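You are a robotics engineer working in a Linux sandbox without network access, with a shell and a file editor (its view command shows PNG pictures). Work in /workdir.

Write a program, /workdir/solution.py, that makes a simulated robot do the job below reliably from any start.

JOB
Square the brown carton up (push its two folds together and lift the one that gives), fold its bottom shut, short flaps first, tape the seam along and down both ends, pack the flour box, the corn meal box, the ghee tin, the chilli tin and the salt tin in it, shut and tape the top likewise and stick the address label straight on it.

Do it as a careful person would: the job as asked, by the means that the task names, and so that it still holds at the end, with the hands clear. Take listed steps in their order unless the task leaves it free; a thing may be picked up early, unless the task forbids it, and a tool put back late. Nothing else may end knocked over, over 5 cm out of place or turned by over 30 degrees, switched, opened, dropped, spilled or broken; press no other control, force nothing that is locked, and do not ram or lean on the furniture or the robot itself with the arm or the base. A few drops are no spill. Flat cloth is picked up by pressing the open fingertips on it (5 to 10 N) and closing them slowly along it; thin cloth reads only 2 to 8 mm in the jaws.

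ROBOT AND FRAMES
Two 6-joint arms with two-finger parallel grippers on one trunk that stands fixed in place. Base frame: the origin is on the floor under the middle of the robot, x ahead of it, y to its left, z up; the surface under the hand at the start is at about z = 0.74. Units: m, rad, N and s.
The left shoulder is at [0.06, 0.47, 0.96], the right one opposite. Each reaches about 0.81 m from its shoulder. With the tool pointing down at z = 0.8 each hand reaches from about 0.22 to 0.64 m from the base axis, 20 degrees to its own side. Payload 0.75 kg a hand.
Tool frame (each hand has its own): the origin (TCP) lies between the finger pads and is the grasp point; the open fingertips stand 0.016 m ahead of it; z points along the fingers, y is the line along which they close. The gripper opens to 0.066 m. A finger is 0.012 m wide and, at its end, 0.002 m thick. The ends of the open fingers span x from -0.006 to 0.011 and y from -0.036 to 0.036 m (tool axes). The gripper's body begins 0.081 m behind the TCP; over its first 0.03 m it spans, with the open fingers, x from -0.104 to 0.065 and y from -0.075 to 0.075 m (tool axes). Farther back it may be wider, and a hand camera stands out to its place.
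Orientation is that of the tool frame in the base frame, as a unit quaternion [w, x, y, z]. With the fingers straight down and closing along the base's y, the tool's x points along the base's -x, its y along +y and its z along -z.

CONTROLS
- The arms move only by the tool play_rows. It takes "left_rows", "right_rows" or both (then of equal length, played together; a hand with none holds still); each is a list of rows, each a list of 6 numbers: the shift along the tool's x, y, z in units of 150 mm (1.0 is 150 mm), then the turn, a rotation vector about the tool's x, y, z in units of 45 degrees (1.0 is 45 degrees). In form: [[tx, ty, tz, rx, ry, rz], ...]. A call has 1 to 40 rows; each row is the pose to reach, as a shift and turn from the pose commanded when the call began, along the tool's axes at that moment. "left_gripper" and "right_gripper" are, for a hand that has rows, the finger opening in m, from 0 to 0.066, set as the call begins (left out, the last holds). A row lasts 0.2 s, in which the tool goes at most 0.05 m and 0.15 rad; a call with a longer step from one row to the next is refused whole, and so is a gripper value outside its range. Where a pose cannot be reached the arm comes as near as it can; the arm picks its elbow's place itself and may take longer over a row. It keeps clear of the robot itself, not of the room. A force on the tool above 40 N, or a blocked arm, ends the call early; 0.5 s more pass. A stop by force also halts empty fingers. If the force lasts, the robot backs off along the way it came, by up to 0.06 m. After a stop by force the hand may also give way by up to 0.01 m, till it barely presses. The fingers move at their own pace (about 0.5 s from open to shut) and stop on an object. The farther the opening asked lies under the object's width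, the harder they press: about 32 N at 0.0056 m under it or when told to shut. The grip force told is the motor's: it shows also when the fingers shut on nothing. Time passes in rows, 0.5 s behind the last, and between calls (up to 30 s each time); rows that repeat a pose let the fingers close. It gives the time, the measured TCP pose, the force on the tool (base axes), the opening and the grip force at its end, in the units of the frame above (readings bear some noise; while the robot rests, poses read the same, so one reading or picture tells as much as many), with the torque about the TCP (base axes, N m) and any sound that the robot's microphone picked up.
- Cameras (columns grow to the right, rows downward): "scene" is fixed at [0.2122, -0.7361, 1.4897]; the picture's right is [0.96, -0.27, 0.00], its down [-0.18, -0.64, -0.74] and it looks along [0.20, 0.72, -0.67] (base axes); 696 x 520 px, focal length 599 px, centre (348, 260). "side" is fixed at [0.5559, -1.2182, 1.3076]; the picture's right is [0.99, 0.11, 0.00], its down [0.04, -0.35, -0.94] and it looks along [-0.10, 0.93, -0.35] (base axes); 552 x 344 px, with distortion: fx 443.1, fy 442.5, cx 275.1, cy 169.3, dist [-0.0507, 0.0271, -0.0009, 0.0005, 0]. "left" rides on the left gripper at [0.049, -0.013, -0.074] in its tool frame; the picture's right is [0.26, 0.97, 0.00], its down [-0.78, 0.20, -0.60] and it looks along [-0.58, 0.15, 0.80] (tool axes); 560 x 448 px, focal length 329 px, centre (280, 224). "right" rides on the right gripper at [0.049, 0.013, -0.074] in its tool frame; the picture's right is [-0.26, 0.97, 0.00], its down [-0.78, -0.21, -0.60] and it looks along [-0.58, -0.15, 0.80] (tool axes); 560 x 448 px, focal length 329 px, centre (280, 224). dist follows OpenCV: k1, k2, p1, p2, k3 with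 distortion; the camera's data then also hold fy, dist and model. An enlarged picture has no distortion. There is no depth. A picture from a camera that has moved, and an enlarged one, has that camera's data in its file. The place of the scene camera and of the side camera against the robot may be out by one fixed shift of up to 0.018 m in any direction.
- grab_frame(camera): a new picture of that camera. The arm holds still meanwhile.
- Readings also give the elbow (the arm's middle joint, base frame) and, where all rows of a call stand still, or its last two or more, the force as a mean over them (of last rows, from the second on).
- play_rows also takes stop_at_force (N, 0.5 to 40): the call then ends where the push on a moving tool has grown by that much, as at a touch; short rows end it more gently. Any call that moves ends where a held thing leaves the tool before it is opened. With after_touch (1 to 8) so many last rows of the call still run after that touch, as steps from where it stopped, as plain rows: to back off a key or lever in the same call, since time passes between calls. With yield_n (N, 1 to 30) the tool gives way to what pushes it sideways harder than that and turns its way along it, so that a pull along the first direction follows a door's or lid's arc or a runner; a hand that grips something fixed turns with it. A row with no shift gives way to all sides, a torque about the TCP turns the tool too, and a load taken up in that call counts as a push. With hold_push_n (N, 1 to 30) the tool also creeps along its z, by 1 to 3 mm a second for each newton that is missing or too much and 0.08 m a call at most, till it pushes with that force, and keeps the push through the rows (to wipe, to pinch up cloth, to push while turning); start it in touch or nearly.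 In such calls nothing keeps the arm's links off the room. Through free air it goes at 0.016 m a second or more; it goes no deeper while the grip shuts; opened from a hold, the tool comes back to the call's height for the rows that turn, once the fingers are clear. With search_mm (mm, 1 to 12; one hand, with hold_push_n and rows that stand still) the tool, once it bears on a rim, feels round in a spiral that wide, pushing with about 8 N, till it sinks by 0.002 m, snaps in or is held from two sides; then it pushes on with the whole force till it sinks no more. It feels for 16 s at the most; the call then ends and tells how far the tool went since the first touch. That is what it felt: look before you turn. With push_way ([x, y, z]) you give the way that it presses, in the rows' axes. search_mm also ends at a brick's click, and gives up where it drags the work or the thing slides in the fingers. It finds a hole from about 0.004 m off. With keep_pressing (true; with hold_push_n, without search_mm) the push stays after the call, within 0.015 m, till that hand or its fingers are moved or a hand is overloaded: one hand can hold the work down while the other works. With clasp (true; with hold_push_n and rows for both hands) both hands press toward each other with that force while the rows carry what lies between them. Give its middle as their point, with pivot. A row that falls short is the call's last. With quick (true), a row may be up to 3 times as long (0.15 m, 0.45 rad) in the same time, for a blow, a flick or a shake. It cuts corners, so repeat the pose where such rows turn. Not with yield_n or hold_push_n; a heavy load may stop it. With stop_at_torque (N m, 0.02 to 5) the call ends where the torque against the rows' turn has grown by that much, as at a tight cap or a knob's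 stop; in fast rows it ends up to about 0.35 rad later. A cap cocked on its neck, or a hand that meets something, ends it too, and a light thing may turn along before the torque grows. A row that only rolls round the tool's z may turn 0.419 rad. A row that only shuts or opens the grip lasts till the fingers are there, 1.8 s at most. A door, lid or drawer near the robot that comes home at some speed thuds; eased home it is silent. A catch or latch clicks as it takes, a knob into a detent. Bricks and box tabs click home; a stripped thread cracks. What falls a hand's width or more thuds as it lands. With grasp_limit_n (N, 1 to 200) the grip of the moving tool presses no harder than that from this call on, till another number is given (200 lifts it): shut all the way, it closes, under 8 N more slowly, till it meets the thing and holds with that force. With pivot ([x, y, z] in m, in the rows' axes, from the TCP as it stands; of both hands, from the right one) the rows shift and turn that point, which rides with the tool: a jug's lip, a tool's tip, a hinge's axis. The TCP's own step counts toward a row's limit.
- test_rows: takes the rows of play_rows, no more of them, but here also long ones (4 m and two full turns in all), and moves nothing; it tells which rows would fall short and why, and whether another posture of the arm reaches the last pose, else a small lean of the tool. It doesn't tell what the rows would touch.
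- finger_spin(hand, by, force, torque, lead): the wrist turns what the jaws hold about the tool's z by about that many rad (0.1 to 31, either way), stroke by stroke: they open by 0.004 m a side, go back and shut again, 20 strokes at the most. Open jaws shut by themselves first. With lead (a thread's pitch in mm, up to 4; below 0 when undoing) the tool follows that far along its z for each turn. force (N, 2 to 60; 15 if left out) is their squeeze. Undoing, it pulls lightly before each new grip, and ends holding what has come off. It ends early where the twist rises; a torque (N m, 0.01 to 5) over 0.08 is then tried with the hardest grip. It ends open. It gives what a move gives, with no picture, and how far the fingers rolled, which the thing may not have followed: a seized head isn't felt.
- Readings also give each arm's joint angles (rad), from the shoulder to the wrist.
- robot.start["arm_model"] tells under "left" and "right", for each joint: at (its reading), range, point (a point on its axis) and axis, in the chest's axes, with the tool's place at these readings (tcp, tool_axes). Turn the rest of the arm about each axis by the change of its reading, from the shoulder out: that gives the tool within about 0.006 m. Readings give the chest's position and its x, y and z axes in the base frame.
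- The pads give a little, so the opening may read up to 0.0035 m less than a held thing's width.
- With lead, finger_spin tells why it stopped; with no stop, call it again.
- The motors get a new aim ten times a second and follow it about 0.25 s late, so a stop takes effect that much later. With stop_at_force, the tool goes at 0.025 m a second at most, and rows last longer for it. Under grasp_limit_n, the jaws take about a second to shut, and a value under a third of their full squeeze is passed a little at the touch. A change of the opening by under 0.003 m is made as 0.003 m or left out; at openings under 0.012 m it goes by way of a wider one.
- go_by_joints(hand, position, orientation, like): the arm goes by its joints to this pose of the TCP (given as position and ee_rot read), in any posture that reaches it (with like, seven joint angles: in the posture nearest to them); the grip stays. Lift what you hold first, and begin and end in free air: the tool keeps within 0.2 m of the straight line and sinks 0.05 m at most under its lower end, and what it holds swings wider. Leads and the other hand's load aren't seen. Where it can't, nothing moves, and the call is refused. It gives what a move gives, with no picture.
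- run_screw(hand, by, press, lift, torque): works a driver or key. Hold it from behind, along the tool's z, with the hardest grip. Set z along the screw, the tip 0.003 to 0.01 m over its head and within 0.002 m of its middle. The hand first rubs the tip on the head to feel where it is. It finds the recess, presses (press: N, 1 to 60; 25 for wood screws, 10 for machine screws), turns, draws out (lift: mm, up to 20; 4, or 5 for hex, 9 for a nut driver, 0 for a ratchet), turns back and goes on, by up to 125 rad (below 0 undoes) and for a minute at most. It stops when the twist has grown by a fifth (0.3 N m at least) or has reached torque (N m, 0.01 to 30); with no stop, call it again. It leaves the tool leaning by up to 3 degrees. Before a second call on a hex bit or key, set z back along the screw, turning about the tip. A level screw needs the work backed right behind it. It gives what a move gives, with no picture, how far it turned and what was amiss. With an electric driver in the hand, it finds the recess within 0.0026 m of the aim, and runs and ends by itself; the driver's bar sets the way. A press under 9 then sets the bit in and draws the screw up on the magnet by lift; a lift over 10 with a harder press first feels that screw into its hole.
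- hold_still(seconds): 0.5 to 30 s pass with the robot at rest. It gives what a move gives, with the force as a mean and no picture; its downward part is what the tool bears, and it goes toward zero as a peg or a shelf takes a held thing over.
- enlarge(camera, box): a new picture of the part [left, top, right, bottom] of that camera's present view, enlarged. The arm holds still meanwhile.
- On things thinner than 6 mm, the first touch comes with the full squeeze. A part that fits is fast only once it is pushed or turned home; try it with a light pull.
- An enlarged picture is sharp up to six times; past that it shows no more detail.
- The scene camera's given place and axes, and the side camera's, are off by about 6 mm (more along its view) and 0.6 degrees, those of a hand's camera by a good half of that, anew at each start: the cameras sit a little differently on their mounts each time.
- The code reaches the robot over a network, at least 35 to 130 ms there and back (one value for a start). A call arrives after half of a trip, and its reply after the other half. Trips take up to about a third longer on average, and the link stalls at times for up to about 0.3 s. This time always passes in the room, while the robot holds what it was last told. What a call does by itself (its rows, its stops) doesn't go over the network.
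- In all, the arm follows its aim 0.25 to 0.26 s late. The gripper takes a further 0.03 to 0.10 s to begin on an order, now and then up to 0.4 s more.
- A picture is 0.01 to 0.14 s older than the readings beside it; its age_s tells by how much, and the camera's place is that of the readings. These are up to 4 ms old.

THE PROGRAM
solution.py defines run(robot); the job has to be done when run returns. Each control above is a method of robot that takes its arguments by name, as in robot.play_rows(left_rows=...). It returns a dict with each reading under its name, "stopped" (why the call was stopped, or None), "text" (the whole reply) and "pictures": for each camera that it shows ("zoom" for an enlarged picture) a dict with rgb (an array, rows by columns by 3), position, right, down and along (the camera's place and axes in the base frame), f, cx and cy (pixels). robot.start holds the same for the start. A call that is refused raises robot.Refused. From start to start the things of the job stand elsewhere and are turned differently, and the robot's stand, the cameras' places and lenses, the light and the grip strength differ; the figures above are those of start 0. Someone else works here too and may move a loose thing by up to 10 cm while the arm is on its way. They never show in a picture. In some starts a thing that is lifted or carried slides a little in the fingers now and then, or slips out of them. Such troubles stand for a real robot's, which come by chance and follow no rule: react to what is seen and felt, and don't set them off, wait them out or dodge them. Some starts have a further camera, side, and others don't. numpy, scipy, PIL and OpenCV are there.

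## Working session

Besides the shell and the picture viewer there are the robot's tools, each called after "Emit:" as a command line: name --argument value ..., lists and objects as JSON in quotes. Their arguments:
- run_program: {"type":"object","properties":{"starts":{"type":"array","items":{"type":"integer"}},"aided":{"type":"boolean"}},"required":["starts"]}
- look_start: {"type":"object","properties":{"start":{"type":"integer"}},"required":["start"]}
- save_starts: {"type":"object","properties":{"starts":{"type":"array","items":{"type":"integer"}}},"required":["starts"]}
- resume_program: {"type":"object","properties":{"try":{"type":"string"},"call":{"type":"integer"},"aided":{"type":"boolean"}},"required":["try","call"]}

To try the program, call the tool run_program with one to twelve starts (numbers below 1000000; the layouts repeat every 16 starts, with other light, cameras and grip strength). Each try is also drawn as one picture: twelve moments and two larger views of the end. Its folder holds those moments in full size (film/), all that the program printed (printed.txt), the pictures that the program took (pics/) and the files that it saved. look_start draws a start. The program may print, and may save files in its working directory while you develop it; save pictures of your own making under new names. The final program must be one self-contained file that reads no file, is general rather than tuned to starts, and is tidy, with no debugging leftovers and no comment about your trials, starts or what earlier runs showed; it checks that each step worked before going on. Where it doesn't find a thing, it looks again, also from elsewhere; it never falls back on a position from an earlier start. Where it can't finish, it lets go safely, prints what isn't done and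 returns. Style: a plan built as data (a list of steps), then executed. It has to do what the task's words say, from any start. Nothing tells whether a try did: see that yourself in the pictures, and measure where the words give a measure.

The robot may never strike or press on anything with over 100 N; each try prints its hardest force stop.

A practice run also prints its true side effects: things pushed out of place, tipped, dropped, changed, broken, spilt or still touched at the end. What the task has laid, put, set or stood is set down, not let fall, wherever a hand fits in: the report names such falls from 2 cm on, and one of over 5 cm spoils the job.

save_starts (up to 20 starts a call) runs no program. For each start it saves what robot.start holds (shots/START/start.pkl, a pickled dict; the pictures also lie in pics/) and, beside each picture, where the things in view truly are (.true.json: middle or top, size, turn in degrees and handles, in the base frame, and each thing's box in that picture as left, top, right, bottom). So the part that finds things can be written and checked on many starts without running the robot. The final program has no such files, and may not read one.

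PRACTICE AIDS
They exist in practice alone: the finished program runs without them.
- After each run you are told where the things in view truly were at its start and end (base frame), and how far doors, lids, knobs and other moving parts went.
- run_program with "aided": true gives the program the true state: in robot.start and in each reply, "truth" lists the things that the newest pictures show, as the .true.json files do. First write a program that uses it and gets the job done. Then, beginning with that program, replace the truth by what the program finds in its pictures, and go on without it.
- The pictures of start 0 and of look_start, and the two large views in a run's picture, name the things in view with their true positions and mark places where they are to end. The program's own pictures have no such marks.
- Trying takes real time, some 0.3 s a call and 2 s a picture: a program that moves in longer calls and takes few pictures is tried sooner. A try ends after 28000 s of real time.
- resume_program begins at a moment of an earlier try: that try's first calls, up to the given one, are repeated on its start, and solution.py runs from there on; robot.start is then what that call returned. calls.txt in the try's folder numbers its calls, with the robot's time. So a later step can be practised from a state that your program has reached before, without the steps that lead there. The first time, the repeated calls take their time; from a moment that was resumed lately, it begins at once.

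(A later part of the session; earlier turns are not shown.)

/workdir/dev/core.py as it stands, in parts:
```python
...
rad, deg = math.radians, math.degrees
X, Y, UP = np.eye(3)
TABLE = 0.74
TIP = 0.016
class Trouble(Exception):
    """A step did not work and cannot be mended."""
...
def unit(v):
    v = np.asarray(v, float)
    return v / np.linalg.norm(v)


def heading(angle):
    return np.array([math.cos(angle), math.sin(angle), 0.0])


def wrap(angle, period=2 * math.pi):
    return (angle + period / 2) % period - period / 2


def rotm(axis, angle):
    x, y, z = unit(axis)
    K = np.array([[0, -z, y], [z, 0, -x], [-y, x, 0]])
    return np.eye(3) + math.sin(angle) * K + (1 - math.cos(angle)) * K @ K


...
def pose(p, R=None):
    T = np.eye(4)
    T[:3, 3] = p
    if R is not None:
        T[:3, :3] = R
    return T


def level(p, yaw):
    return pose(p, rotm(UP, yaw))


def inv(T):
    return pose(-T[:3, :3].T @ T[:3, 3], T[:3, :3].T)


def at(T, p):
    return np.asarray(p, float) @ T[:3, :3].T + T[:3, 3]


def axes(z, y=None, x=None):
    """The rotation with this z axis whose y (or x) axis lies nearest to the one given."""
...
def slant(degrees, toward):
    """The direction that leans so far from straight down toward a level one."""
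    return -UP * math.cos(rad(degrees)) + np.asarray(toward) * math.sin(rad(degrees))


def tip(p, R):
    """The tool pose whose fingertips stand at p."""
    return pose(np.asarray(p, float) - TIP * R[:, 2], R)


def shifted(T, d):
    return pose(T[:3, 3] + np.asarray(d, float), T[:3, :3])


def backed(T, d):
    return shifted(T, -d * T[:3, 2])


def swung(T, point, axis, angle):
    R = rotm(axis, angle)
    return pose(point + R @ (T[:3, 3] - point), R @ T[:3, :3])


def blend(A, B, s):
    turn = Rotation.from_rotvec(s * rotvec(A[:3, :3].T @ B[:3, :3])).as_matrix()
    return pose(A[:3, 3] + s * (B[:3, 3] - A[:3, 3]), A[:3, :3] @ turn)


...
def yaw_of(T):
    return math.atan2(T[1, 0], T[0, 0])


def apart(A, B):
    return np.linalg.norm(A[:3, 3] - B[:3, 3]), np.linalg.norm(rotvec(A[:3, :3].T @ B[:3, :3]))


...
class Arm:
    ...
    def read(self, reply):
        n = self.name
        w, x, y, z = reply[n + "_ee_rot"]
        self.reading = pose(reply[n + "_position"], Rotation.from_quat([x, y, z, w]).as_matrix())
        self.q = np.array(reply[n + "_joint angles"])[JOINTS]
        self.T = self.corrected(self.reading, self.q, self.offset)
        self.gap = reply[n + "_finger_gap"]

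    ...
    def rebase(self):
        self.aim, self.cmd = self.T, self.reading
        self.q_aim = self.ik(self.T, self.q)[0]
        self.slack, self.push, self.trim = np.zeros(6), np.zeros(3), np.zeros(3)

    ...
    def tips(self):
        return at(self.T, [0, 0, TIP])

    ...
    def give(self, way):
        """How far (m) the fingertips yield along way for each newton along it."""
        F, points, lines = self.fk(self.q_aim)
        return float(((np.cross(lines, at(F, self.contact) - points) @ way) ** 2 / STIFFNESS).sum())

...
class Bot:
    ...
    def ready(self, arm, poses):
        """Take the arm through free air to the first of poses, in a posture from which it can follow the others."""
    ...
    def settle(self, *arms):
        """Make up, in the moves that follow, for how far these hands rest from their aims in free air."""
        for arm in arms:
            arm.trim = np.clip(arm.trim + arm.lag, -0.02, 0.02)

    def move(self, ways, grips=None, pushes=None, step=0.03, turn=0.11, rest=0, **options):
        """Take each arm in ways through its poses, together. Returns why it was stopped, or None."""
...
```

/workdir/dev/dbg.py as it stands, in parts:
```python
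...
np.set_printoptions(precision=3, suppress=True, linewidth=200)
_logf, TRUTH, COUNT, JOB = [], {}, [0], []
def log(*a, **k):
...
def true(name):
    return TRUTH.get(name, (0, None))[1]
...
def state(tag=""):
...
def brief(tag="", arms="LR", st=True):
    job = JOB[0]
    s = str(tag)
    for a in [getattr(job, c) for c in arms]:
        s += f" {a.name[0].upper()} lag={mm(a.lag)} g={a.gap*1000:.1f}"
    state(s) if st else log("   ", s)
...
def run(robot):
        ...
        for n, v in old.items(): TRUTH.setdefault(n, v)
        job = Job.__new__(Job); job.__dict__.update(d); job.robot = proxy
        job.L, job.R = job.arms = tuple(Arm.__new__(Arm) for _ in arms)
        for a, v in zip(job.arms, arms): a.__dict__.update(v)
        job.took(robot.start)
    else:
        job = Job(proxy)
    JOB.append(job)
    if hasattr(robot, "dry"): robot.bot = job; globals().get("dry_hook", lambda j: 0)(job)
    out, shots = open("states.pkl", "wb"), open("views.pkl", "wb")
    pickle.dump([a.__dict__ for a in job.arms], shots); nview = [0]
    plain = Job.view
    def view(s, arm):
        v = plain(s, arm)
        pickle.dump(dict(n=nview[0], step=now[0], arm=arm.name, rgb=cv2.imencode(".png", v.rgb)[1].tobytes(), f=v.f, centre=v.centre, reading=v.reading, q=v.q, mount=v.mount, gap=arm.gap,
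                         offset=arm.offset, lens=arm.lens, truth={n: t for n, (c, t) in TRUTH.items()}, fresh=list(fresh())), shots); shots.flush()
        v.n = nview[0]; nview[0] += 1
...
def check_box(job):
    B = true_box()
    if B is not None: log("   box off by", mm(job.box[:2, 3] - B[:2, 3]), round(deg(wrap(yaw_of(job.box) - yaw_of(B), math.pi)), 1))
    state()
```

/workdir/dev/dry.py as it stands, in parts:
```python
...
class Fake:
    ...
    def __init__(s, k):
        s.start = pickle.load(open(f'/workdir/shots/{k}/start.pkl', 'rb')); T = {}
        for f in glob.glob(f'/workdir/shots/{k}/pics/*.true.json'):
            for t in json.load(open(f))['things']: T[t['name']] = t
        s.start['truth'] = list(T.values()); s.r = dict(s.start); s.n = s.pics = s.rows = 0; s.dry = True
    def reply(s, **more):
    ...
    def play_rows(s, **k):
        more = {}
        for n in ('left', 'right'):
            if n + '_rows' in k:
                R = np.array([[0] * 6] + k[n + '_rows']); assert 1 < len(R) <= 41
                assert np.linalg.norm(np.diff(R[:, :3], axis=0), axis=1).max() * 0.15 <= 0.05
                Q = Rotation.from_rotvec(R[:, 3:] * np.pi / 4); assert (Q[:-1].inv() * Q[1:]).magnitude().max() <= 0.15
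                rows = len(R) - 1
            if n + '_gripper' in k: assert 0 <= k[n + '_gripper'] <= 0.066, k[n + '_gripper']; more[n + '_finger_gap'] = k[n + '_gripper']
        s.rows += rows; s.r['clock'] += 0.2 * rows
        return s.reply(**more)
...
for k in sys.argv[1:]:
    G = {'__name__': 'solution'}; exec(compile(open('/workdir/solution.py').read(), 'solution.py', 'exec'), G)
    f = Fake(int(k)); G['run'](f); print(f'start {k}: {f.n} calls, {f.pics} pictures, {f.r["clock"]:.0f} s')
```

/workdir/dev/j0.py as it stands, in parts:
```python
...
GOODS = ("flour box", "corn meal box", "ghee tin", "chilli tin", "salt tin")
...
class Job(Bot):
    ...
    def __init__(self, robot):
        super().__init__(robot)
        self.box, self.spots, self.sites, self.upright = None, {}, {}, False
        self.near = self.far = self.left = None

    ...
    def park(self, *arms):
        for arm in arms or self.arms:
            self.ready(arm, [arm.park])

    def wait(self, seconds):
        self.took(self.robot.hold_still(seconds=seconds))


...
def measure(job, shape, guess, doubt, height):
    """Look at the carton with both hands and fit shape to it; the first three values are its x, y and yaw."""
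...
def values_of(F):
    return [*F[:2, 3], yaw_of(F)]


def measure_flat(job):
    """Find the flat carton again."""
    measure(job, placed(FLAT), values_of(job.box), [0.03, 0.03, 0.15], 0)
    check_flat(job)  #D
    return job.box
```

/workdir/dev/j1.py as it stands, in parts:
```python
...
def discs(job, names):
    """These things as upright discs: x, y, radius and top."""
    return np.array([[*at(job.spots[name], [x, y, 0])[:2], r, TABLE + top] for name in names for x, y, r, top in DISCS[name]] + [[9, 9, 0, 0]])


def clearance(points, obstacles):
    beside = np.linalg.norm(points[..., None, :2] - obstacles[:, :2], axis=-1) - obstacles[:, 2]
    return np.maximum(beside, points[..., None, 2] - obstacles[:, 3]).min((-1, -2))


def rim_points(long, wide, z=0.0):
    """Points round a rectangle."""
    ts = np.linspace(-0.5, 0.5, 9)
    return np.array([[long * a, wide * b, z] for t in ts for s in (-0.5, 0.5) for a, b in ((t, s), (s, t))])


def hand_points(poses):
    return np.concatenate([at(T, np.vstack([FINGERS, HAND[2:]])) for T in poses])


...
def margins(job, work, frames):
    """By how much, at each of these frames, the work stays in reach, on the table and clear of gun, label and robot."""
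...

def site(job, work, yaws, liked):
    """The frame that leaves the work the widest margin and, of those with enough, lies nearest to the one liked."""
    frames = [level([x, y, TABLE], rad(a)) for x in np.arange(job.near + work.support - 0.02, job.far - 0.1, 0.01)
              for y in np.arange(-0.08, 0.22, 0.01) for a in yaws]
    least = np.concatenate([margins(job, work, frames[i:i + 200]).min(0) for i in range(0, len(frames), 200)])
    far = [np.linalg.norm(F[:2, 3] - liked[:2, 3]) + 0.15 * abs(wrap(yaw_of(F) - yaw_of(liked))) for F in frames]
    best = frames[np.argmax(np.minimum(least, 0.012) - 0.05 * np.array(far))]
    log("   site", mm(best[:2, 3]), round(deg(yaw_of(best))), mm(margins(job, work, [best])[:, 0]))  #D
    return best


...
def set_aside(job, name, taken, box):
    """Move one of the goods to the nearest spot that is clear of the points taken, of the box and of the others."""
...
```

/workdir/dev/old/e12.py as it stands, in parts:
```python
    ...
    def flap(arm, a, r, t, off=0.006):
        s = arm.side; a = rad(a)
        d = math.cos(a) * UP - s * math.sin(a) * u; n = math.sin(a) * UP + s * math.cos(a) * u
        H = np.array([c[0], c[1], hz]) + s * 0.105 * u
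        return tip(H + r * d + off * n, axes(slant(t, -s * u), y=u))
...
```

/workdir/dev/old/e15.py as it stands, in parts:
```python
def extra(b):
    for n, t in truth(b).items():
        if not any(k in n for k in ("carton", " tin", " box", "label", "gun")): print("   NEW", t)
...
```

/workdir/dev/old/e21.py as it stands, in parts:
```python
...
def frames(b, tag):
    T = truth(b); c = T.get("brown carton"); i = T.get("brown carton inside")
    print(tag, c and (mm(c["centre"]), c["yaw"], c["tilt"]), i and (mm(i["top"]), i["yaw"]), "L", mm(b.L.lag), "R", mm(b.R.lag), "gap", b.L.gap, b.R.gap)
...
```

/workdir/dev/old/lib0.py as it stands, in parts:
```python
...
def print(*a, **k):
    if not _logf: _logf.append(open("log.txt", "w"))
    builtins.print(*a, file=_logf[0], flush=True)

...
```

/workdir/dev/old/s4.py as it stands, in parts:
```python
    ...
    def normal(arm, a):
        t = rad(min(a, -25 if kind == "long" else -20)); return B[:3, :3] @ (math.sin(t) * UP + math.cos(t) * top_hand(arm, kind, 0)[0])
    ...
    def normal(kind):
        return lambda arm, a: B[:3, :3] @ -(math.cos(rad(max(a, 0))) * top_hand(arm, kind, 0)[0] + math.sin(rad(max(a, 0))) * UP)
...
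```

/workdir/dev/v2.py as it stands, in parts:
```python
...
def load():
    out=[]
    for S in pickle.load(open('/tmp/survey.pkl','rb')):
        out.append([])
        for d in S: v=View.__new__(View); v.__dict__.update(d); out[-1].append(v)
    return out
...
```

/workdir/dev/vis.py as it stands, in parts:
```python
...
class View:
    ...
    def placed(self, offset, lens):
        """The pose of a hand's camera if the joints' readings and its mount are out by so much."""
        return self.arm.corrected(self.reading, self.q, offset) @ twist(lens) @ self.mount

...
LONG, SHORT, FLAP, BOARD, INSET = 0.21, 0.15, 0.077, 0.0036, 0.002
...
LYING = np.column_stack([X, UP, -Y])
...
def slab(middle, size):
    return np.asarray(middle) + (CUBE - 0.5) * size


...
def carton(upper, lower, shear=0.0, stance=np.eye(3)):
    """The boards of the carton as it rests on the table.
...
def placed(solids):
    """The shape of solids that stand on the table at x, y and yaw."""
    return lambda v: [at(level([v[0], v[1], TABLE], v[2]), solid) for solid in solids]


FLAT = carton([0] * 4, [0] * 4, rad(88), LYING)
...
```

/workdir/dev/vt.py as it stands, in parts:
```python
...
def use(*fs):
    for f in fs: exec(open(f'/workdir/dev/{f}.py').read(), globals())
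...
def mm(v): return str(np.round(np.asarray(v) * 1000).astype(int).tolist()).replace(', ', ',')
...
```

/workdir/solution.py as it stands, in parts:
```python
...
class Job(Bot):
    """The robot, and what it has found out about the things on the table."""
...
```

```bash
cd /workdir/dev && cat > poses.py <<'E'


# ---------------------------------------------------------------- where the hands go on the carton
#
# The flat carton's frame has x toward the fold that gives. The box's frame stands on the table, with x along the
# seam toward its near end and y toward the right arm. Flap angles are in degrees from upright, inward.

HIGH, LOW = 0.1788, 0.105
ROLLER = np.array([0.141, -0.050, 0.0])


def at_fold(side, inward, z, lean):
    """A hand against the left (1) or the right (-1) fold of the flat carton."""
    out = -side * X
    return tip((0.185 - inward) * out + z * UP, axes(slant(lean, -out), x=out))


def on_long_flap(lean):
    """The left hand pinching the long flap on its side while the bottom is up."""
    return tip([0, -0.0768, HIGH + 0.045], axes(slant(lean, -X), y=-Y))


def by_flap(out, top, angle, radius, off):
    """The point at radius from a flap's hinge and off its outer face; out is the way that its wall faces."""
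    t, short = rad(angle), abs(out[0]) > 0.5
    hinge = (top - 0.006) * UP + LONG / 2 * out if short else (top - 0.0025) * UP + SHORT / 2 * out
    return hinge + radius * (math.cos(t) * UP - math.sin(t) * out) + off * (math.sin(t) * UP + math.cos(t) * out)


def outward(kind, side):
    return side * X if kind == "short" else -side * Y


def bottom_flap(kind, side, angle, off=0.005):
    """A hand on the outside of a bottom flap."""
    out = outward(kind, side)
    if kind == "short":
        R = axes(slant(np.interp(angle, [0, 60, 90, 130], [35, 30, 15, 8]), -out), y=X)
        return tip(by_flap(out, HIGH, angle, np.interp(angle, [0, 90, 130], [0.06, 0.047, 0.04]), off), R)
    return tip(by_flap(out, HIGH, angle, np.interp(angle, [30, 90], [0.064, 0.05]), off), axes(slant(50, -out), x=out))


def top_hand(kind, side, angle):
    """How a hand is turned, and how far it keeps aside, at a top flap."""
    out = outward(kind, side)
    if kind == "long":
        return axes(slant(np.interp(angle, [-12, 20, 70], [0, 20, 28]), -out), x=out), 0.032 * side * X
    if side > 0:
        return axes(slant(np.interp(angle, [-12, 10, 120], [5, 25, 15]), -X), x=-Y), -0.01 * Y
    return axes(unit(slant(22, -Y) + 0.1 * X), x=Y), -0.01 * Y


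def top_flap(kind, side, angle, off=0.005):
    """A hand on the outside of a top flap."""
    out, (R, aside) = outward(kind, side), top_hand(kind, side, angle)
    if angle > 0:
        return tip(by_flap(out, LOW, angle, np.interp(angle, [30, 90], [0.062, 0.05 if kind == "long" else 0.045]), off) + aside, R)
    return tip(by_flap(out, LOW, angle, FLAP, 0) - 0.016 * UP + (off + 0.003) * out + aside, R)


def inside_flap(kind, side, angle, off=0.004):
    """A hand on the inside of a top flap."""
    out, (R, aside) = outward(kind, side), top_hand(kind, side, 20)
    if kind == "long":
        R, aside = axes(slant(28, -out), x=out), 0 * X
        off += max(0, 0.017 * math.tan(rad(28 + angle)))
    return tip(by_flap(out, LOW, angle, np.interp(-angle, [90, 125], [0.06, 0.055]), -off) + aside, R)


def over_seam(top, z, s=0.035):
    """The left hand astride the seam, on both long flaps."""
    return tip([s, 0, top + z], axes(slant(20, -X), x=X))


def beside_seam(top, z):
    """The left hand on its own side of the lid, out of the gun's way."""
    return tip([0, -0.05, top + z], axes(slant(48, Y), x=-Y))


def at_wall(side, away):
    """A hand that lies level against a long wall while the bottom is up."""
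    T = tip([0, -side * (0.0786 + away), 0], axes(slant(87, side * Y), x=-UP))
    return shifted(swung(T, np.zeros(3), Y, rad(45)), [0.035, 0, 0.145])


def on_gun(lean, x):
    """The right hand on the handle, in the frame of the gun: x toward the roller, z through the roll's hub."""
    return tip([x, -0.0167, -0.026], axes(slant(lean, X), y=-Y))


def gun_at(top, s, z, pitch, yaw=0, aside=0):
    """The gun with its roller at s along the seam and z over the lid, its handle pitched toward the near end."""
    x, y = -slant(180 - pitch, X), slant(90 + pitch, -X)
    R = rotm(UP, rad(yaw)) @ np.column_stack([x, y, np.cross(x, y)])
    return pose(np.array([s, aside, top + z]) - R @ ROLLER, R)


def both_hands(poses):
    return poses(1), poses(-1)


def lying(shear):
    """The box's frame, in that of the open tube, such that its upper wall is where the tube's is."""
    R = np.column_stack([-X, -UP, -Y])
    return pose([0.075 * math.sin(shear), 0, 1.5 * BOARD + SHORT * math.cos(shear)] - R @ [0, -0.0768, 0.1275], R)


SAGGED = on_gun(46, -0.038)
SQUARING = Work([at_fold(1, -0.012, 0.003, 14), at_fold(1, 0.14, 0.016, 48), shifted(lying(0) @ on_long_flap(55), 0.07 * X)],
                [at_fold(-1, -0.012, 0.003, 24), at_fold(-1, -0.012, 0.09, 24), at_fold(-1, 0.0, 0.16, 36)], rim_points(0.36, 0.26), 0.085)
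SHUTTING = Work(*both_hands(lambda side: [bottom_flap("short", side, a) for a in (0, 90, 150)] + [on_long_flap(55)] * (side > 0)),
                rim_points(0.22, 0.17), 0.09)
TAPING = Work([bottom_flap("long", 1, 90), over_seam(HIGH, 0.06), beside_seam(LOW, 0), at_wall(1, 0.035)],
              [bottom_flap("long", -1, 90), at_wall(-1, 0.035)]
              + [gun_at(top, *way) @ SAGGED for top in (HIGH, LOW)
                 for way in ((-0.14, -0.04, -4), (-0.122, -0.01, -4), (-0.118, 0.022, 15), (0.122, -0.03, 58, 13, -0.013))],
              np.vstack([rim_points(0.217, 0.157), [-0.2, 0, 0.15]]), 0.055)
E
cat > p1.py <<'E'
exec(open('/workdir/dev/vt.py').read()); use('j0','j1','poses')
def log(*a): print(*a,end='')
EDGE=[.27,.261,.175,.22,.28,.27,.22,.165,.18,.27,.18,.335,.228,.255,.318,.273]
GUN={0:(.53,-.24,0),1:(.478,-.258,2),2:(.384,-.151,10),3:(.424,-.199,0),4:(.47,-.2,10),5:(.51,-.235,10),6:(.40,-.21,20),7:(.40,-.27,5),8:(.506,-.183,-1),9:(.51,-.24,15),10:(.47,-.25,0),11:(.6,-.18,3),12:(.515,-.269,-1),13:(.48,-.25,15),14:(.534,-.151,10),15:(.463,-.239,16)}
def fake(i):
    st=pickle.load(open(f'/workdir/shots/{i}/start.pkl','rb')); T={}
    for f in glob.glob(f'/workdir/shots/{i}/pics/*.true.json'):
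        for t in json.load(open(f))['things']: T[t['name']]=t
    class R: start=st
    j=Job(R); c=T.get('brown carton',dict(centre=[.376,.085],yaw=-91)); y=rad(c['yaw'])
    j.box=level([*(np.array(c['centre'][:2])+0.075*heading(y)[:2]),TABLE],y); j.near=EDGE[i]; j.far=max(j.near+0.36,at(j.box,FLAT)[...,0].max())
    g=GUN[i]; j.spots['tape gun']=level([*g[:2],TABLE],rad(g[2])); t=T['address label']; j.spots['label']=level([*t['centre'][:2],TABLE],rad(t['yaw']+90))
    return j
if __name__=='__main__':
  for i in range(16):
    j=fake(i); print(i, mm(j.box[:2,3]), round(deg(yaw_of(j.box))), mm(margins(j,SQUARING,[j.box])[:,0]),end='')
    F=site(j,SQUARING,range(-110,-69,10),j.box); B=site(j,TAPING,range(135,171,5),level([j.near+0.14,0.02,TABLE],rad(153))); site(j,SHUTTING,[90],B); print()
E
time python3 p1.py
```

```text
0 [470,31] -84 [128,90,115,22,50,-17]   site [435,70] -80 [188,83,80,46,50,14]   site [395,10] 145 [38,17,70,81,20,84]   site [400,10] 90 [65,58,40,155,140,89]
1 [375,10] -91 [173,213,29,123,50,5]   site [366,50] -90 [207,193,20,135,41,12]   site [396,10] 145 [37,16,80,71,20,86]   site [401,10] 90 [65,58,50,145,141,86]
2 [370,130] -90 [242,138,110,45,45,-28]   site [340,170] -90 [283,128,80,75,15,14]   site [360,50] 150 [104,4,130,12,2,0]   site [365,50] 90 [115,50,100,95,105,13]
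3 [382,132] -80 [263,89,77,49,48,-7]   site [385,130] -90 [228,127,80,75,50,14]   site [375,10] 150 [70,15,100,42,17,19]   site [380,10] 90 [81,71,70,125,120,26]
4 [470,80] -90 [132,92,105,50,50,-27]   site [425,120] -90 [188,105,60,95,50,15]   site [405,0] 145 [24,14,70,81,28,16]   site [400,0] 90 [60,65,30,165,140,13]
5 [470,30] -90 [109,117,115,40,50,-29]   site [445,70] -90 [150,118,90,65,50,15]   site [395,10] 145 [38,17,70,81,20,83]   site [400,10] 90 [65,58,40,155,140,69]
6 [442,68] -104 [105,171,137,7,50,-33]   site [405,100] -110 [130,189,100,30,46,14]   site [375,10] 150 [70,15,100,70,17,13]   site [380,10] 90 [81,71,70,154,120,26]
7 [395,61] -109 [126,222,145,7,38,23]   site [380,60] -110 [135,235,130,19,21,32]   site [360,0] 155 [66,14,140,42,14,71]   site [365,0] 90 [87,88,110,133,105,84]
8 [438,101] -90 [169,106,173,7,50,5]   site [425,140] -90 [195,92,160,21,50,21]   site [345,-10] 160 [57,14,110,43,13,55]   site [340,-10] 90 [95,110,70,150,80,54]
9 [418,27] -94 [139,180,63,80,50,-3]   site [415,50] -90 [166,154,60,95,50,15]   site [395,10] 145 [37,17,70,81,20,83]   site [400,10] 90 [65,58,40,155,140,71]
10 [361,41] -110 [141,261,96,7,3,38]   site [365,60] -100 [182,222,100,28,31,16]   site [345,-10] 160 [57,14,110,19,13,50]   site [340,-10] 90 [95,110,70,127,80,81]
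11 [481,109] -81 [161,29,61,68,50,5]   site [480,130] -80 [172,13,60,66,50,18]   site [410,-10] 145 [14,15,20,131,33,45]   site [445,-10] 90 [18,41,20,175,185,51]
12 [404,75] -170 [-102,80,91,8,-46,162]   site [403,70] -110 [119,212,90,25,44,79]   site [373,10] 150 [71,16,90,65,15,107]   site [378,10] 90 [83,72,60,149,118,119]
13 [482,27] -93 [88,121,142,7,50,-33]   site [450,60] -100 [108,158,110,19,50,14]   site [390,10] 145 [42,21,80,75,20,75]   site [395,10] 90 [69,62,50,149,135,72]
14 [520,130] -90 [102,23,117,38,66,-28]   site [483,160] -90 [145,35,80,75,50,13]   site [403,0] 145 [25,16,30,121,26,33]   site [428,30] 90 [52,26,20,175,168,14]
15 [417,55] -64 [149,23,59,30,46,-12]   site [418,130] -70 [244,17,60,41,50,14]   site [398,10] 145 [35,15,70,81,21,53]   site [403,10] 90 [63,57,40,155,143,57]
real	0m22.973s
user	0m21.734s
sys	0m1.349s
```

```bash
cd /workdir/dev && python3 - <<'E'
s=open('poses.py').read()
s=s.replace('''    x, y = -slant(180 - pitch, X), slant(90 + pitch, -X)
    R = rotm(UP, rad(yaw)) @ np.column_stack([x, y, np.cross(x, y)])
''','''    R = rotm(UP, rad(yaw)) @ rotm(Y, rad(pitch)) @ np.column_stack([-UP, -X, Y])
''')
open('poses.py','w').write(s)
s=open('j1.py').read()
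s=s.replace('''    least = np.concatenate([margins(job, work, frames[i:i + 200]).min(0) for i in range(0, len(frames), 200)])
''','''    least = np.concatenate([margins(job, work, frames[i:i + 200]).min(0) for i in range(0, len(frames), 200)])
''')
s=s.replace('''def site(job''','''def suits(job, work, F):
    return margins(job, work, [F]).min() > 0


def site(job''')
open('j1.py','w').write(s)
E
cat > j2.py <<'E'


# ---------------------------------------------------------------- squaring the carton up

def make_room(job):
    """Choose where each part of the job is done, and set aside the goods that stand in the way."""
    F, sites = job.box, job.sites
    sites["squaring"] = F if ready_to_square(job) else site(job, SQUARING, range(-110, -69, 10), F)
    sites["taping"] = site(job, TAPING, range(135, 171, 5), level([job.near + 0.14, 0.02, TABLE], rad(153)))
    sites["shutting"] = site(job, SHUTTING, [90], sites["taping"])
    sites["packing"] = sites["taping"]
    taken = np.vstack([at(C, SQUARING.outline) for C in sliding_way(job, F, sites["squaring"])]
                      + [at(sites["squaring"], hand_points(SQUARING.left)), at(sites["shutting"], rim_points(0.26, 0.3))])
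    box = at(sites["packing"], rim_points(0.33, 0.27))
    in_the_way = lambda name: (clearance(taken, discs(job, [name])) < 0.015
                               or np.linalg.norm(box - job.spots[name][:3, 3], axis=1).min() < 0.09)
    for name in sorted(filter(in_the_way, GOODS), key=lambda name: -job.spots[name][1, 3]):
        set_aside(job, name, taken[taken[:, 2] < TABLE + 0.06], box)
        job.box = None
    if job.box is None:
        job.box = F
        measure_flat(job)


def ready_to_square(job):
    return suits(job, SQUARING, job.box) and abs(wrap(yaw_of(job.box) + math.pi / 2)) < rad(27)


def sliding_way(job, F, goal):
    """Frames from F to goal on which the flat carton stays off the table's far part."""
    way = [blend(F, goal, s) for s in np.linspace(0, 1, 9)]
    return [shifted(C, min(0, job.far + 0.003 - at(C, FLAT)[..., 0].max()) * X) for C in way]


def slide_flat(job):
    """Slide and turn the flat carton, with both hands pressing on it, to where it can be squared up."""
    for _ in range(6):
        F, goal = job.box, job.sites["squaring"]
        if ready_to_square(job):
            return
        turn = np.clip(wrap(yaw_of(goal) - yaw_of(F)), -1.2, 1.2)
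        way = sliding_way(job, F, level(goal[:3, 3], yaw_of(F) + turn))
        across = F[:3, :3].T @ heading(math.pi / 2 - turn / 2)
        hand = lambda arm, C, z=0.0: tip(at(C, 0.1 * arm.side * across) + (0.008 + z) * UP, axes(slant(14, -arm.side * Y), x=-X))
        for arm in job.arms:
            job.ready(arm, [hand(arm, F, 0.13)] + [hand(arm, C) for C in way])
        job.move({arm: hand(arm, F, 0.025) for arm in job.arms}, grips={job.L: 0, job.R: 0})
        job.settle(*job.arms)
        job.move({arm: hand(arm, F) for arm in job.arms}, pushes={arm: -6 * UP for arm in job.arms}, step=0.01)
        drag = {arm: 2.5 * unit(hand(arm, way[-1])[:3, 3] - hand(arm, way[-2])[:3, 3] + 1e-6) - 6 * UP for arm in job.arms}
        job.move({arm: [hand(arm, C) for C in way[1:]] for arm in job.arms}, pushes=drag, step=0.012, rest=1)
        brief("slid")  #D
        job.move({arm: hand(arm, way[-1], 0.015) for arm in job.arms}, step=0.008)
        job.move({arm: hand(arm, way[-1], 0.15) for arm in job.arms}, grips={job.L: 0.066, job.R: 0.066})
        job.box = way[-1]
        measure_flat(job)
    if margins(job, SQUARING, [job.box]).min() < -0.012:
        raise Trouble("the flat carton could not be slid to a clear place")


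def lift_fold(job):
    """Push the folds together, lift the one that gives and lead it up till the walls stand. Returns whether they do."""
    L, R, F = job.L, job.R, job.box
    ex = F[:3, 0]
    left = lambda inward, z=0.003, lean=14: F @ at_fold(1, inward, z, lean)
    right = lambda inward, z=0.003, lean=24: F @ at_fold(-1, inward, z, lean)
    squeeze = lambda force: {L: force * ex, R: -force * ex}
    follows = lambda a: 0.1425 * (1 - math.cos(rad(min(a, 90)))) * np.interp(a, [25, 60], [0, 1])
    behind = lambda a: left(follows(a), np.interp(a, [25, 35, 88], [0.004, 0.008, 0.016]), np.interp(a, [35, 88], [14, 48]))
    under = lambda a: right(SHORT * (1 - math.cos(rad(a))) + 0.002 - follows(a),
                            SHORT * math.sin(rad(a)) - np.interp(a, [25, 90], [0.004, 0.02]), np.interp(a, [25, 70], [24, 36]))
    job.ready(L, [left(-0.012, 0.12), left(0), behind(90)])
    job.ready(R, [right(-0.012, 0.12), right(0), under(90), F @ astride(94), F @ astride(137)])
    job.move({L: left(-0.012, 0.02), R: right(-0.012, 0.02)}, grips={L: 0.04, R: 0.04})
    job.settle(L, R)
    job.move({L: left(-0.012), R: right(-0.012)}, step=0.01)
    job.move({L: left(0), R: right(0)}, pushes={L: 5 * ex, R: -5 * ex - 2 * UP}, step=0.008)
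    brief("touch")  #D
    z = 0.012
    for force in (9, 11, 13, 15, 18):
        z += np.clip(TABLE + 0.024 - R.tips[2], 0, 0.012)
        job.move({L: left(0), R: right(0.185 - at(inv(F), R.tips)[0], z)}, pushes=squeeze(force), step=0.008)
        brief(f"f{force} z={mm(R.tips[2] - TABLE)} span={mm((R.tips - L.tips) @ ex)}")  #D
        if R.tips[2] > TABLE + 0.018 or (R.tips - L.tips) @ ex < 0.345:
            break
    for angles, force in (([25], 10), ([35, 45], 5), ([58, 70, 80, 92], 4)):
        if job.last["stopped"] or (R.lag - L.lag) @ ex > 0.028:
            return False
        job.move({L: [behind(a) for a in angles], R: [under(a) for a in angles]}, pushes=squeeze(force), step=0.01)
        brief(f"to{angles[-1]} span={mm((R.tips - L.tips) @ ex)}")  #D
    return not job.last["stopped"]


def straddling(lower, toward, lean):
    """The right hand, open by 0.05, with one fingertip at lower and the other toward from it."""
    u, z = unit(toward), slant(lean, -X)
    return tip(lower + 0.025 * u, axes(z - u * (z @ u), y=u))


def astride(angle):
    """The right hand astride the lifted fold, one finger on either wall, with the short walls at this angle."""
    a, lean = rad(angle), np.interp(angle, [100, 150], [36, 15])
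    d = math.cos(a) * X + math.sin(a) * UP
    corner = np.array([0.1725 + BOARD * math.sin(a), 0.02, 2 * BOARD + 0.004]) + SHORT * d
    return straddling(corner - 0.05 * math.sin(rad(lean)) / math.sin(a) * d, slant(90 + lean, -X), lean)


def break_in(job):
    """Lead the lifted fold on past square and hold it there, so that the walls stay standing."""
    L, R, F = job.L, job.R, job.box
    ex = F[:3, 0]
    lower = at(inv(F) @ R.aim, [0, 0, TIP]) + 0.02 * Y
    job.move({R: [F @ straddling(lower, u, 36) for u in ([0.05, -1, 0.3], [0, -1, 1], [-0.5, -0.5, 0.75], [-0.75, 0, 0.68])]},
             grips={R: 0.05}, pushes={R: -4 * ex}, step=0.008, turn=0.08)
    job.move({R: F @ astride(94)}, pushes={R: -4 * ex - 8 * UP}, rest=1)
    brief("press")  #D
    job.move({L: [shifted(L.aim, -0.03 * ex + 0.04 * UP), shifted(L.aim, -0.14 * ex + 0.2 * UP)]})
    job.move({R: [F @ astride(a) for a in np.linspace(94, 137, 6)]}, pushes={R: 2.2 * ex - 6 * UP}, step=0.008)
    brief("over")  #D
    job.wait(8)
    job.move({R: [F @ astride(a) for a in np.linspace(137, 94, 6)]}, pushes={R: -3 * UP}, step=0.008)
    job.move({R: [shifted(R.aim, 0.04 * ex + 0.012 * UP), shifted(R.aim, 0.06 * ex + 0.09 * UP)]}, step=0.012)
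    brief("free")  #D


def tube(values):
    return placed(carton([0] * 4, [0] * 4, values[3], LYING))(values)


def square_up(job):
    for _ in range(4):
        slide_flat(job)
        F = job.box
        lifted = lift_fold(job)
        if lifted:
            break_in(job)
        else:
            for arm in job.arms:
                arm.rebase()
            job.move({arm: [shifted(arm.aim, 0.02 * UP - 0.01 * arm.side * F[:3, 0]), shifted(arm.aim, 0.2 * UP)] for arm in job.arms})
        job.move({}, grips={job.L: 0.066, job.R: 0.066})
        guess = values_of(shifted(F, 0.08 * F[:3, 0])) + [0.2] if lifted else values_of(F) + [rad(88)]
        job.shear = measure(job, tube, guess, [0.03, 0.03, 0.15, 0.4], 0.15 * lifted)[3]
        state("tube")  #D
        if abs(job.shear) < rad(28):
            return
    raise Trouble("the carton would not square up")


# ---------------------------------------------------------------- turning and moving the box

def tumbling(E, goal, middle):
    """Frames on which the box turns about its middle from E to goal, just off the table."""
    corners = slab([0, 0, middle], [0.217, 0.157, 2 * middle])
    way = [blend(E @ pose(middle * UP), goal @ pose(middle * UP), s) @ pose(-middle * UP) for s in np.linspace(0, 1, 7)]
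    return [shifted(C, (TABLE + 0.018 - at(C, corners)[:, 2].min()) * UP) for C in way] + [goal]


def carry_by_flap(job, arm, H, way):
    """Pinch a flap, with the tool at H in the box's frame, and lead the box through the frames of way."""
    poses = [C @ H for C in way]
    job.ready(arm, [shifted(backed(poses[0], 0.075), 0.06 * UP), backed(poses[0], 0.07)] + poses)
    job.move({arm: backed(poses[0], 0.065)}, grips={arm: 0.055})
    job.settle(arm)
    job.move({arm: poses[0]}, step=0.015)
    job.move({}, grips={arm: 0}, rest=3, grasp_limit_n=200)
    brief("pinch", arm.name[0].upper())  #D
    held = 0.0006 < arm.gap < 0.007 and not job.move({arm: poses[1:-1]}, step=0.015, turn=0.08)
    brief("over", arm.name[0].upper())  #D
    if held:
        job.move({arm: poses[-1]}, step=0.008, rest=1)
        brief("down", arm.name[0].upper())  #D
    job.move({}, grips={arm: 0.035}, rest=2)
    job.move({arm: [backed(arm.aim, 0.07), shifted(backed(arm.aim, 0.08), 0.04 * UP)]}, step=0.02)
    job.move({}, grips={arm: 0.066})
    return held


def bottom_up(values):
    """The box on its top flaps: x, y, yaw, the angles of the bottom's long flaps and of its short ones, and shear."""
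    left, right, short, shear = values[3:]
    return placed(carton([left, short, right, short], [0] * 4, shear))(values)


def measure_bottom_up(job, B, long, short):
    """Find the box near B with its bottom flaps near these angles. Returns the angles of the long ones."""
    x = measure(job, bottom_up, values_of(B) + [rad(long), rad(long), rad(short), 0], [0.03, 0.03, 0.15, 0.2, 0.2, 0.05, 0.1], 0.25)
    check_box(job)  #D
    return np.degrees(x[3:5])


def stand_up(job):
    """Stand the tube on its top flaps, so that its bottom is up."""
    for _ in range(3):
        E, goal = job.box @ lying(job.shear), job.sites["shutting"]
        job.park(job.R)
        if carry_by_flap(job, job.L, on_long_flap(55), [E] + tumbling(E, goal, 0.1275)):
            measure_bottom_up(job, goal, 0, 0)
            return
        job.shear = measure(job, tube, values_of(job.box) + [job.shear], [0.03, 0.03, 0.15, 0.4], 0.15)[3]
    raise Trouble("the carton could not be stood up")


def shift_open_box(job, name, work, short):
    """Carry the box, bottom up, by a long flap to the site of this name unless it is near enough."""
    goal = job.sites[name]
    for _ in range(3):
        B = job.box
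        if abs(wrap(yaw_of(B) - yaw_of(goal))) < rad(9) and (suits(job, work, B) or apart(B, goal)[0] < 0.008):
            return
        way = [B] + [shifted(blend(B, goal, s), 0.012 * UP) for s in np.linspace(0, 1, 5)] + [goal]
        measure_bottom_up(job, goal if carry_by_flap(job, job.L, on_long_flap(35), way) else B, 0, short)
    if margins(job, work, [job.box]).min() < -0.015:
        raise Trouble("the box could not be brought to a good place")


# ---------------------------------------------------------------- flaps

def follow(job, arms, stages, place, normal, force=None):
    """Lead hands through stages (angle, more force), each pushing along its normal with what it takes to keep up."""
    force = force or {arm: 0.0 for arm in arms}
    for angle, more in stages:
        n = {arm: normal(arm, angle) for arm in arms}
        if job.move({arm: place(arm, angle) for arm in arms}, pushes={arm: (force[arm] + more) * n[arm] for arm in arms}, step=0.012):
            raise Trouble("a hand was stopped at a flap")
        for arm in arms:
            force[arm] = np.clip(force[arm] + more + 0.8 * (arm.lag @ n[arm]) / arm.give(n[arm]), 0, 14)
        state(f"{angle} " + " ".join(f"{force[arm]:.1f} {mm(arm.lag)}" for arm in arms)) if VERBOSE or (angle, more) == stages[-1] else 0  #D
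    return force


def inward(B, kind):
    """The way to push a flap shut, by hand and angle."""
    return lambda arm, a: B[:3, :3] @ -(math.cos(rad(max(a, 0))) * outward(kind, arm.side) + math.sin(rad(max(a, 0))) * UP)


FOLDING = [(0, 1), (8, 4), (16, 1), (25, 0), (35, 0), (48, 0), (62, 0), (76, 0), (90, 0)]


def fold_bottom(job, kind, beyond, hold):
    """Fold a pair of the bottom's flaps in and on through the angles beyond, and hold them there for some seconds."""
    B, arms = job.box, job.arms
    place = lambda arm, angle, off=0.005: B @ bottom_flap(kind, arm.side, angle, off)
    for arm in arms:
        job.ready(arm, [shifted(place(arm, 0, 0.035), 0.05 * UP)] + [place(arm, a) for a in [0, 45, 90] + beyond])
    job.move({arm: place(arm, 0, 0.03) for arm in arms}, grips={arm: 0.05 * (kind == "long") for arm in arms})
    job.settle(*arms)
    follow(job, arms, FOLDING + [(a, 0) for a in beyond], place, inward(B, kind))
    job.wait(hold)
    back = [(120, 0.005), (90, 0.005), (80, 0.03)] if kind == "short" else [(60, 0.005), (30, 0.02), (10, 0.035)]
    job.move({arm: [place(arm, *way) for way in back] for arm in arms}, step=0.02)
    job.move({arm: shifted(arm.aim, (TABLE + 0.29 - arm.tips[2]) * UP) for arm in arms})
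    job.move({}, grips={arm: 0.066 for arm in arms})
    state("off")  #D


def fold_bottom_short(job):
    shift_open_box(job, "shutting", SHUTTING, 0)
    fold_bottom(job, "short", [105, 120, 135, 150], 10)
    measure_bottom_up(job, job.box, 0, 88)


def fold_bottom_long(job):
    shift_open_box(job, "taping", TAPING, 88)
    fold_bottom(job, "long", [90], 6)
    measure_bottom_up(job, job.box, 48, 88)
E
cat > plan.py <<'E'

PLAN = [
    ("find the carton", calibrate),
    ("find the other things", survey),
    ("make room", make_room),
    ("square the carton up", square_up),
    ("stand it bottom up", stand_up),
    ("fold the bottom's short flaps", fold_bottom_short),
    ("fold the bottom's long flaps", fold_bottom_long),
]
E
sed -i 's/^_logf, TRUTH/VERBOSE = False\n_logf, TRUTH/' dbg.py
sed -i 's/self.box, self.spots, self.sites, self.upright = None, {}, {}, False/self.box, self.shear, self.spots, self.sites, self.upright = None, None, {}, {}, False/' j0.py
cat > dryhook.py <<'E'

def dry_hook(job):
    """stand-ins for everything that needs the real world"""
    G = globals()
    EDGE=[.27,.261,.175,.22,.28,.27,.22,.165,.18,.27,.18,.335,.228,.255,.318,.273]
    GUN={0:(.53,-.24,0),1:(.478,-.258,2),2:(.384,-.151,10),3:(.424,-.199,0),4:(.47,-.2,10),5:(.51,-.235,10),6:(.40,-.21,20),7:(.40,-.27,5),8:(.506,-.183,-1),9:(.51,-.24,15),10:(.47,-.25,0),11:(.6,-.18,3),12:(.515,-.269,-1),13:(.48,-.25,15),14:(.534,-.151,10),15:(.463,-.239,16)}
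    i = job.robot.r.k
    c = true('brown carton') or dict(centre=[.376,.085],yaw=-91); y = rad(c['yaw'])
    job.box = level([*(np.array(c['centre'][:2])+0.075*heading(y)[:2]),TABLE],y); job.near=max(EDGE[i],0.17); job.far=max(job.near+0.36,at(job.box,FLAT)[...,0].max()); job.left=0.62
    for n in GOODS:
        t = true(n) or dict(centre=[0.45,0.45],yaw=0); job.spots[n] = level([*t['centre'][:2],TABLE],rad(t['yaw']+90))
    g=GUN[i]; job.spots['tape gun']=level([*g[:2],TABLE],rad(g[2])); t=true('address label'); job.spots['label']=level([*t['centre'][:2],TABLE],rad(t['yaw']+90))
    job.park(); G['FIRST'] = 2
    G['find'] = lambda name, views, allowed: job.spots[name] if views else None
    G['track'] = lambda name, view, F: F
    G['holds'] = lambda *a: True
    for k in ('check_flat', 'check_spot', 'check_box', 'state', 'brief'): G[k] = lambda *a, **k: 0
    G['fit'] = lambda shape, guess, *a, **k: (np.array(guess, float), 1.0, 100)
    G['cardboard'] = lambda v: v
    class V:
        n = 0; rgb = np.zeros((2, 2, 3), np.uint8); f = centre = reading = q = mount = 0
    Job.view = lambda s, arm: V()
E
python3 - <<'E'
s=open('dbg.py').read()
s=s.replace('''globals().get("dry_hook", lambda j: 0)(job)''','''dry_hook(job); first = FIRST''')
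open('dbg.py','w').write(s)
s=open('dry.py').read()
s=s.replace("s.dry = True","s.dry = True; s.k = k").replace("more[n + '_finger_gap'] = k[n + '_gripper']","more[n + '_finger_gap'] = max(k[n + '_gripper'], 0.002)")
s=s.replace("open('/workdir/solution.py').read()","open('/workdir/solution.py').read() + open('/workdir/dev/dryhook.py').read()")
s=s.replace("""G['run'](f); print(f'start {k}: {f.n} calls, {f.pics} pictures, {f.r["clock"]:.0f} s')""","""G['run'](f); L = open('log.txt').read(); print(f'start {k}: {f.n} calls, {f.r["clock"]:.0f} s', [l[8:] for l in L.splitlines() if 'aside' in l], [l for l in L.splitlines() if l.startswith('==')][-1][:30])""")
open('dry.py','w').write(s)
E
cat > b <<'E'
#!/bin/bash
# b [extra python lines]: builds the development solution
cd /workdir/dev; printf '%s\n' "$@" > /tmp/extra.py
./mk.sh core.py vis.py j0.py j1.py poses.py $(ls j[2-9].py) plan.py dbg.py /tmp/extra.py
E
chmod +x b; ./b && time python3 dry.py $(seq 0 15) 2>&1 | cut -c1-250
```

```text
EXC ^^^^^^^^^^^^^^^^^^^^^^^^^^^^^^^^^^^^^^^^^^
  File "solution.py", line 312, in ready
    raise Trouble(f"the {arm.name} arm cannot reach its work")
solution.Trouble: the left arm cannot reach its work

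start 0: 58 calls, 147 s [' flour box [340,380,740] 14', ' salt tin [503,330,740] 18'] == 4 stand it bottom up (call 
EXC ^^^^^^^^^^^^^^^^^^^^^^^^^^^^^^^^^^^^^^^^^^
  File "solution.py", line 312, in ready
    raise Trouble(f"the {arm.name} arm cannot reach its work")
solution.Trouble: the left arm cannot reach its work

start 1: 22 calls, 57 s [] == 4 stand it bottom up (call 
EXC ^^^^^^^^^^^^^^^^^^^^^^^^^^^^^^^^^^^^^^^^^^
  File "solution.py", line 312, in ready
    raise Trouble(f"the {arm.name} arm cannot reach its work")
solution.Trouble: the left arm cannot reach its work

start 2: 57 calls, 149 s [' chilli tin [560,470,740] 17', ' flour box [570,350,740] 6'] == 4 stand it bottom up (call 
EXC ^^^^^^^^^^^^^^^^^^^^^^^^^^^^^^^^^^^^^^^^^^
  File "solution.py", line 312, in ready
    raise Trouble(f"the {arm.name} arm cannot reach its work")
solution.Trouble: the left arm cannot reach its work

start 3: 31 calls, 87 s [] == 4 stand it bottom up (call 
EXC ^^^^^^^^^^^^^^^^^^^^^^^^^^^^^^^^^^^^^^^^^^
  File "solution.py", line 312, in ready
    raise Trouble(f"the {arm.name} arm cannot reach its work")
solution.Trouble: the left arm cannot reach its work

start 4: 46 calls, 124 s [' ghee tin [427,400,740] 18'] == 4 stand it bottom up (call 
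EXC ^^^^^^^^^^^^^^^^^^^^^^^^^^^^^^^^^^^^^^^^^^
  File "solution.py", line 312, in ready
    raise Trouble(f"the {arm.name} arm cannot reach its work")
solution.Trouble: the left arm cannot reach its work

start 5: 57 calls, 148 s [' flour box [510,540,740] 17', ' ghee tin [447,350,740] 18'] == 4 stand it bottom up (call 
start 6: 111 calls, 270 s [' salt tin [390,370,740] 19'] == 6 fold the bottom's long fl
start 7: 87 calls, 205 s [] == 6 fold the bottom's long fl
EXC ^^^^^^^^^^^^^^^^^^^^^^^^^^^^^^^^^^^^^^^^^^
  File "solution.py", line 312, in ready
    raise Trouble(f"the {arm.name} arm cannot reach its work")
solution.Trouble: the left arm cannot reach its work

start 8: 22 calls, 58 s [] == 4 stand it bottom up (call 
EXC ^^^^^^^^^^^^^^^^^^^^^^^^^^^^^^^^^^^^^^^^^^
  File "solution.py", line 312, in ready
    raise Trouble(f"the {arm.name} arm cannot reach its work")
solution.Trouble: the left arm cannot reach its work

start 9: 45 calls, 123 s [' ghee tin [357,340,740] 15'] == 4 stand it bottom up (call 
start 10: 101 calls, 239 s [' chilli tin [450,480,740] 19'] == 6 fold the bottom's long fl
EXC ^^^^^^^^^^^^^^^^^^^^^^^^^^^^^^^^^^^^^^^^^
  File "solution.py", line 312, in ready
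    raise Trouble(f"the {arm.name} arm cannot reach its work")
solution.Trouble: the right arm cannot reach its work

start 11: 3 calls, 7 s [] == 3 square the carton up (cal
start 12: 123 calls, 297 s [' flour box [548,470,740] 18', ' salt tin [271,440,740] 21'] == 6 fold the bottom's long fl
start 13: 137 calls, 332 s [' flour box [455,390,740] 23', ' chilli tin [328,460,740] 18', ' ghee tin [562,340,740] 16'] == 6 fold the bottom's long fl
EXC ^^^^^^^^^^^^^^^^^^^^^^^^^^^^^^^^^^^^^^^^^
  File "solution.py", line 312, in ready
    raise Trouble(f"the {arm.name} arm cannot reach its work")
solution.Trouble: the right arm cannot reach its work

start 14: 17 calls, 39 s [' flour box [488,470,740] 11'] == 3 square the carton up (cal
EXC ^^^^^^^^^^^^^^^^^^^^^^^^^^^^^^^^^^^^^^^^^
  File "solution.py", line 312, in ready
    raise Trouble(f"the {arm.name} arm cannot reach its work")
solution.Trouble: the right arm cannot reach its work

start 15: 26 calls, 65 s [' chilli tin [376,470,740] 17'] == 3 square the carton up (cal
real	0m41.317s
user	0m39.951s
sys	0m1.476s
```

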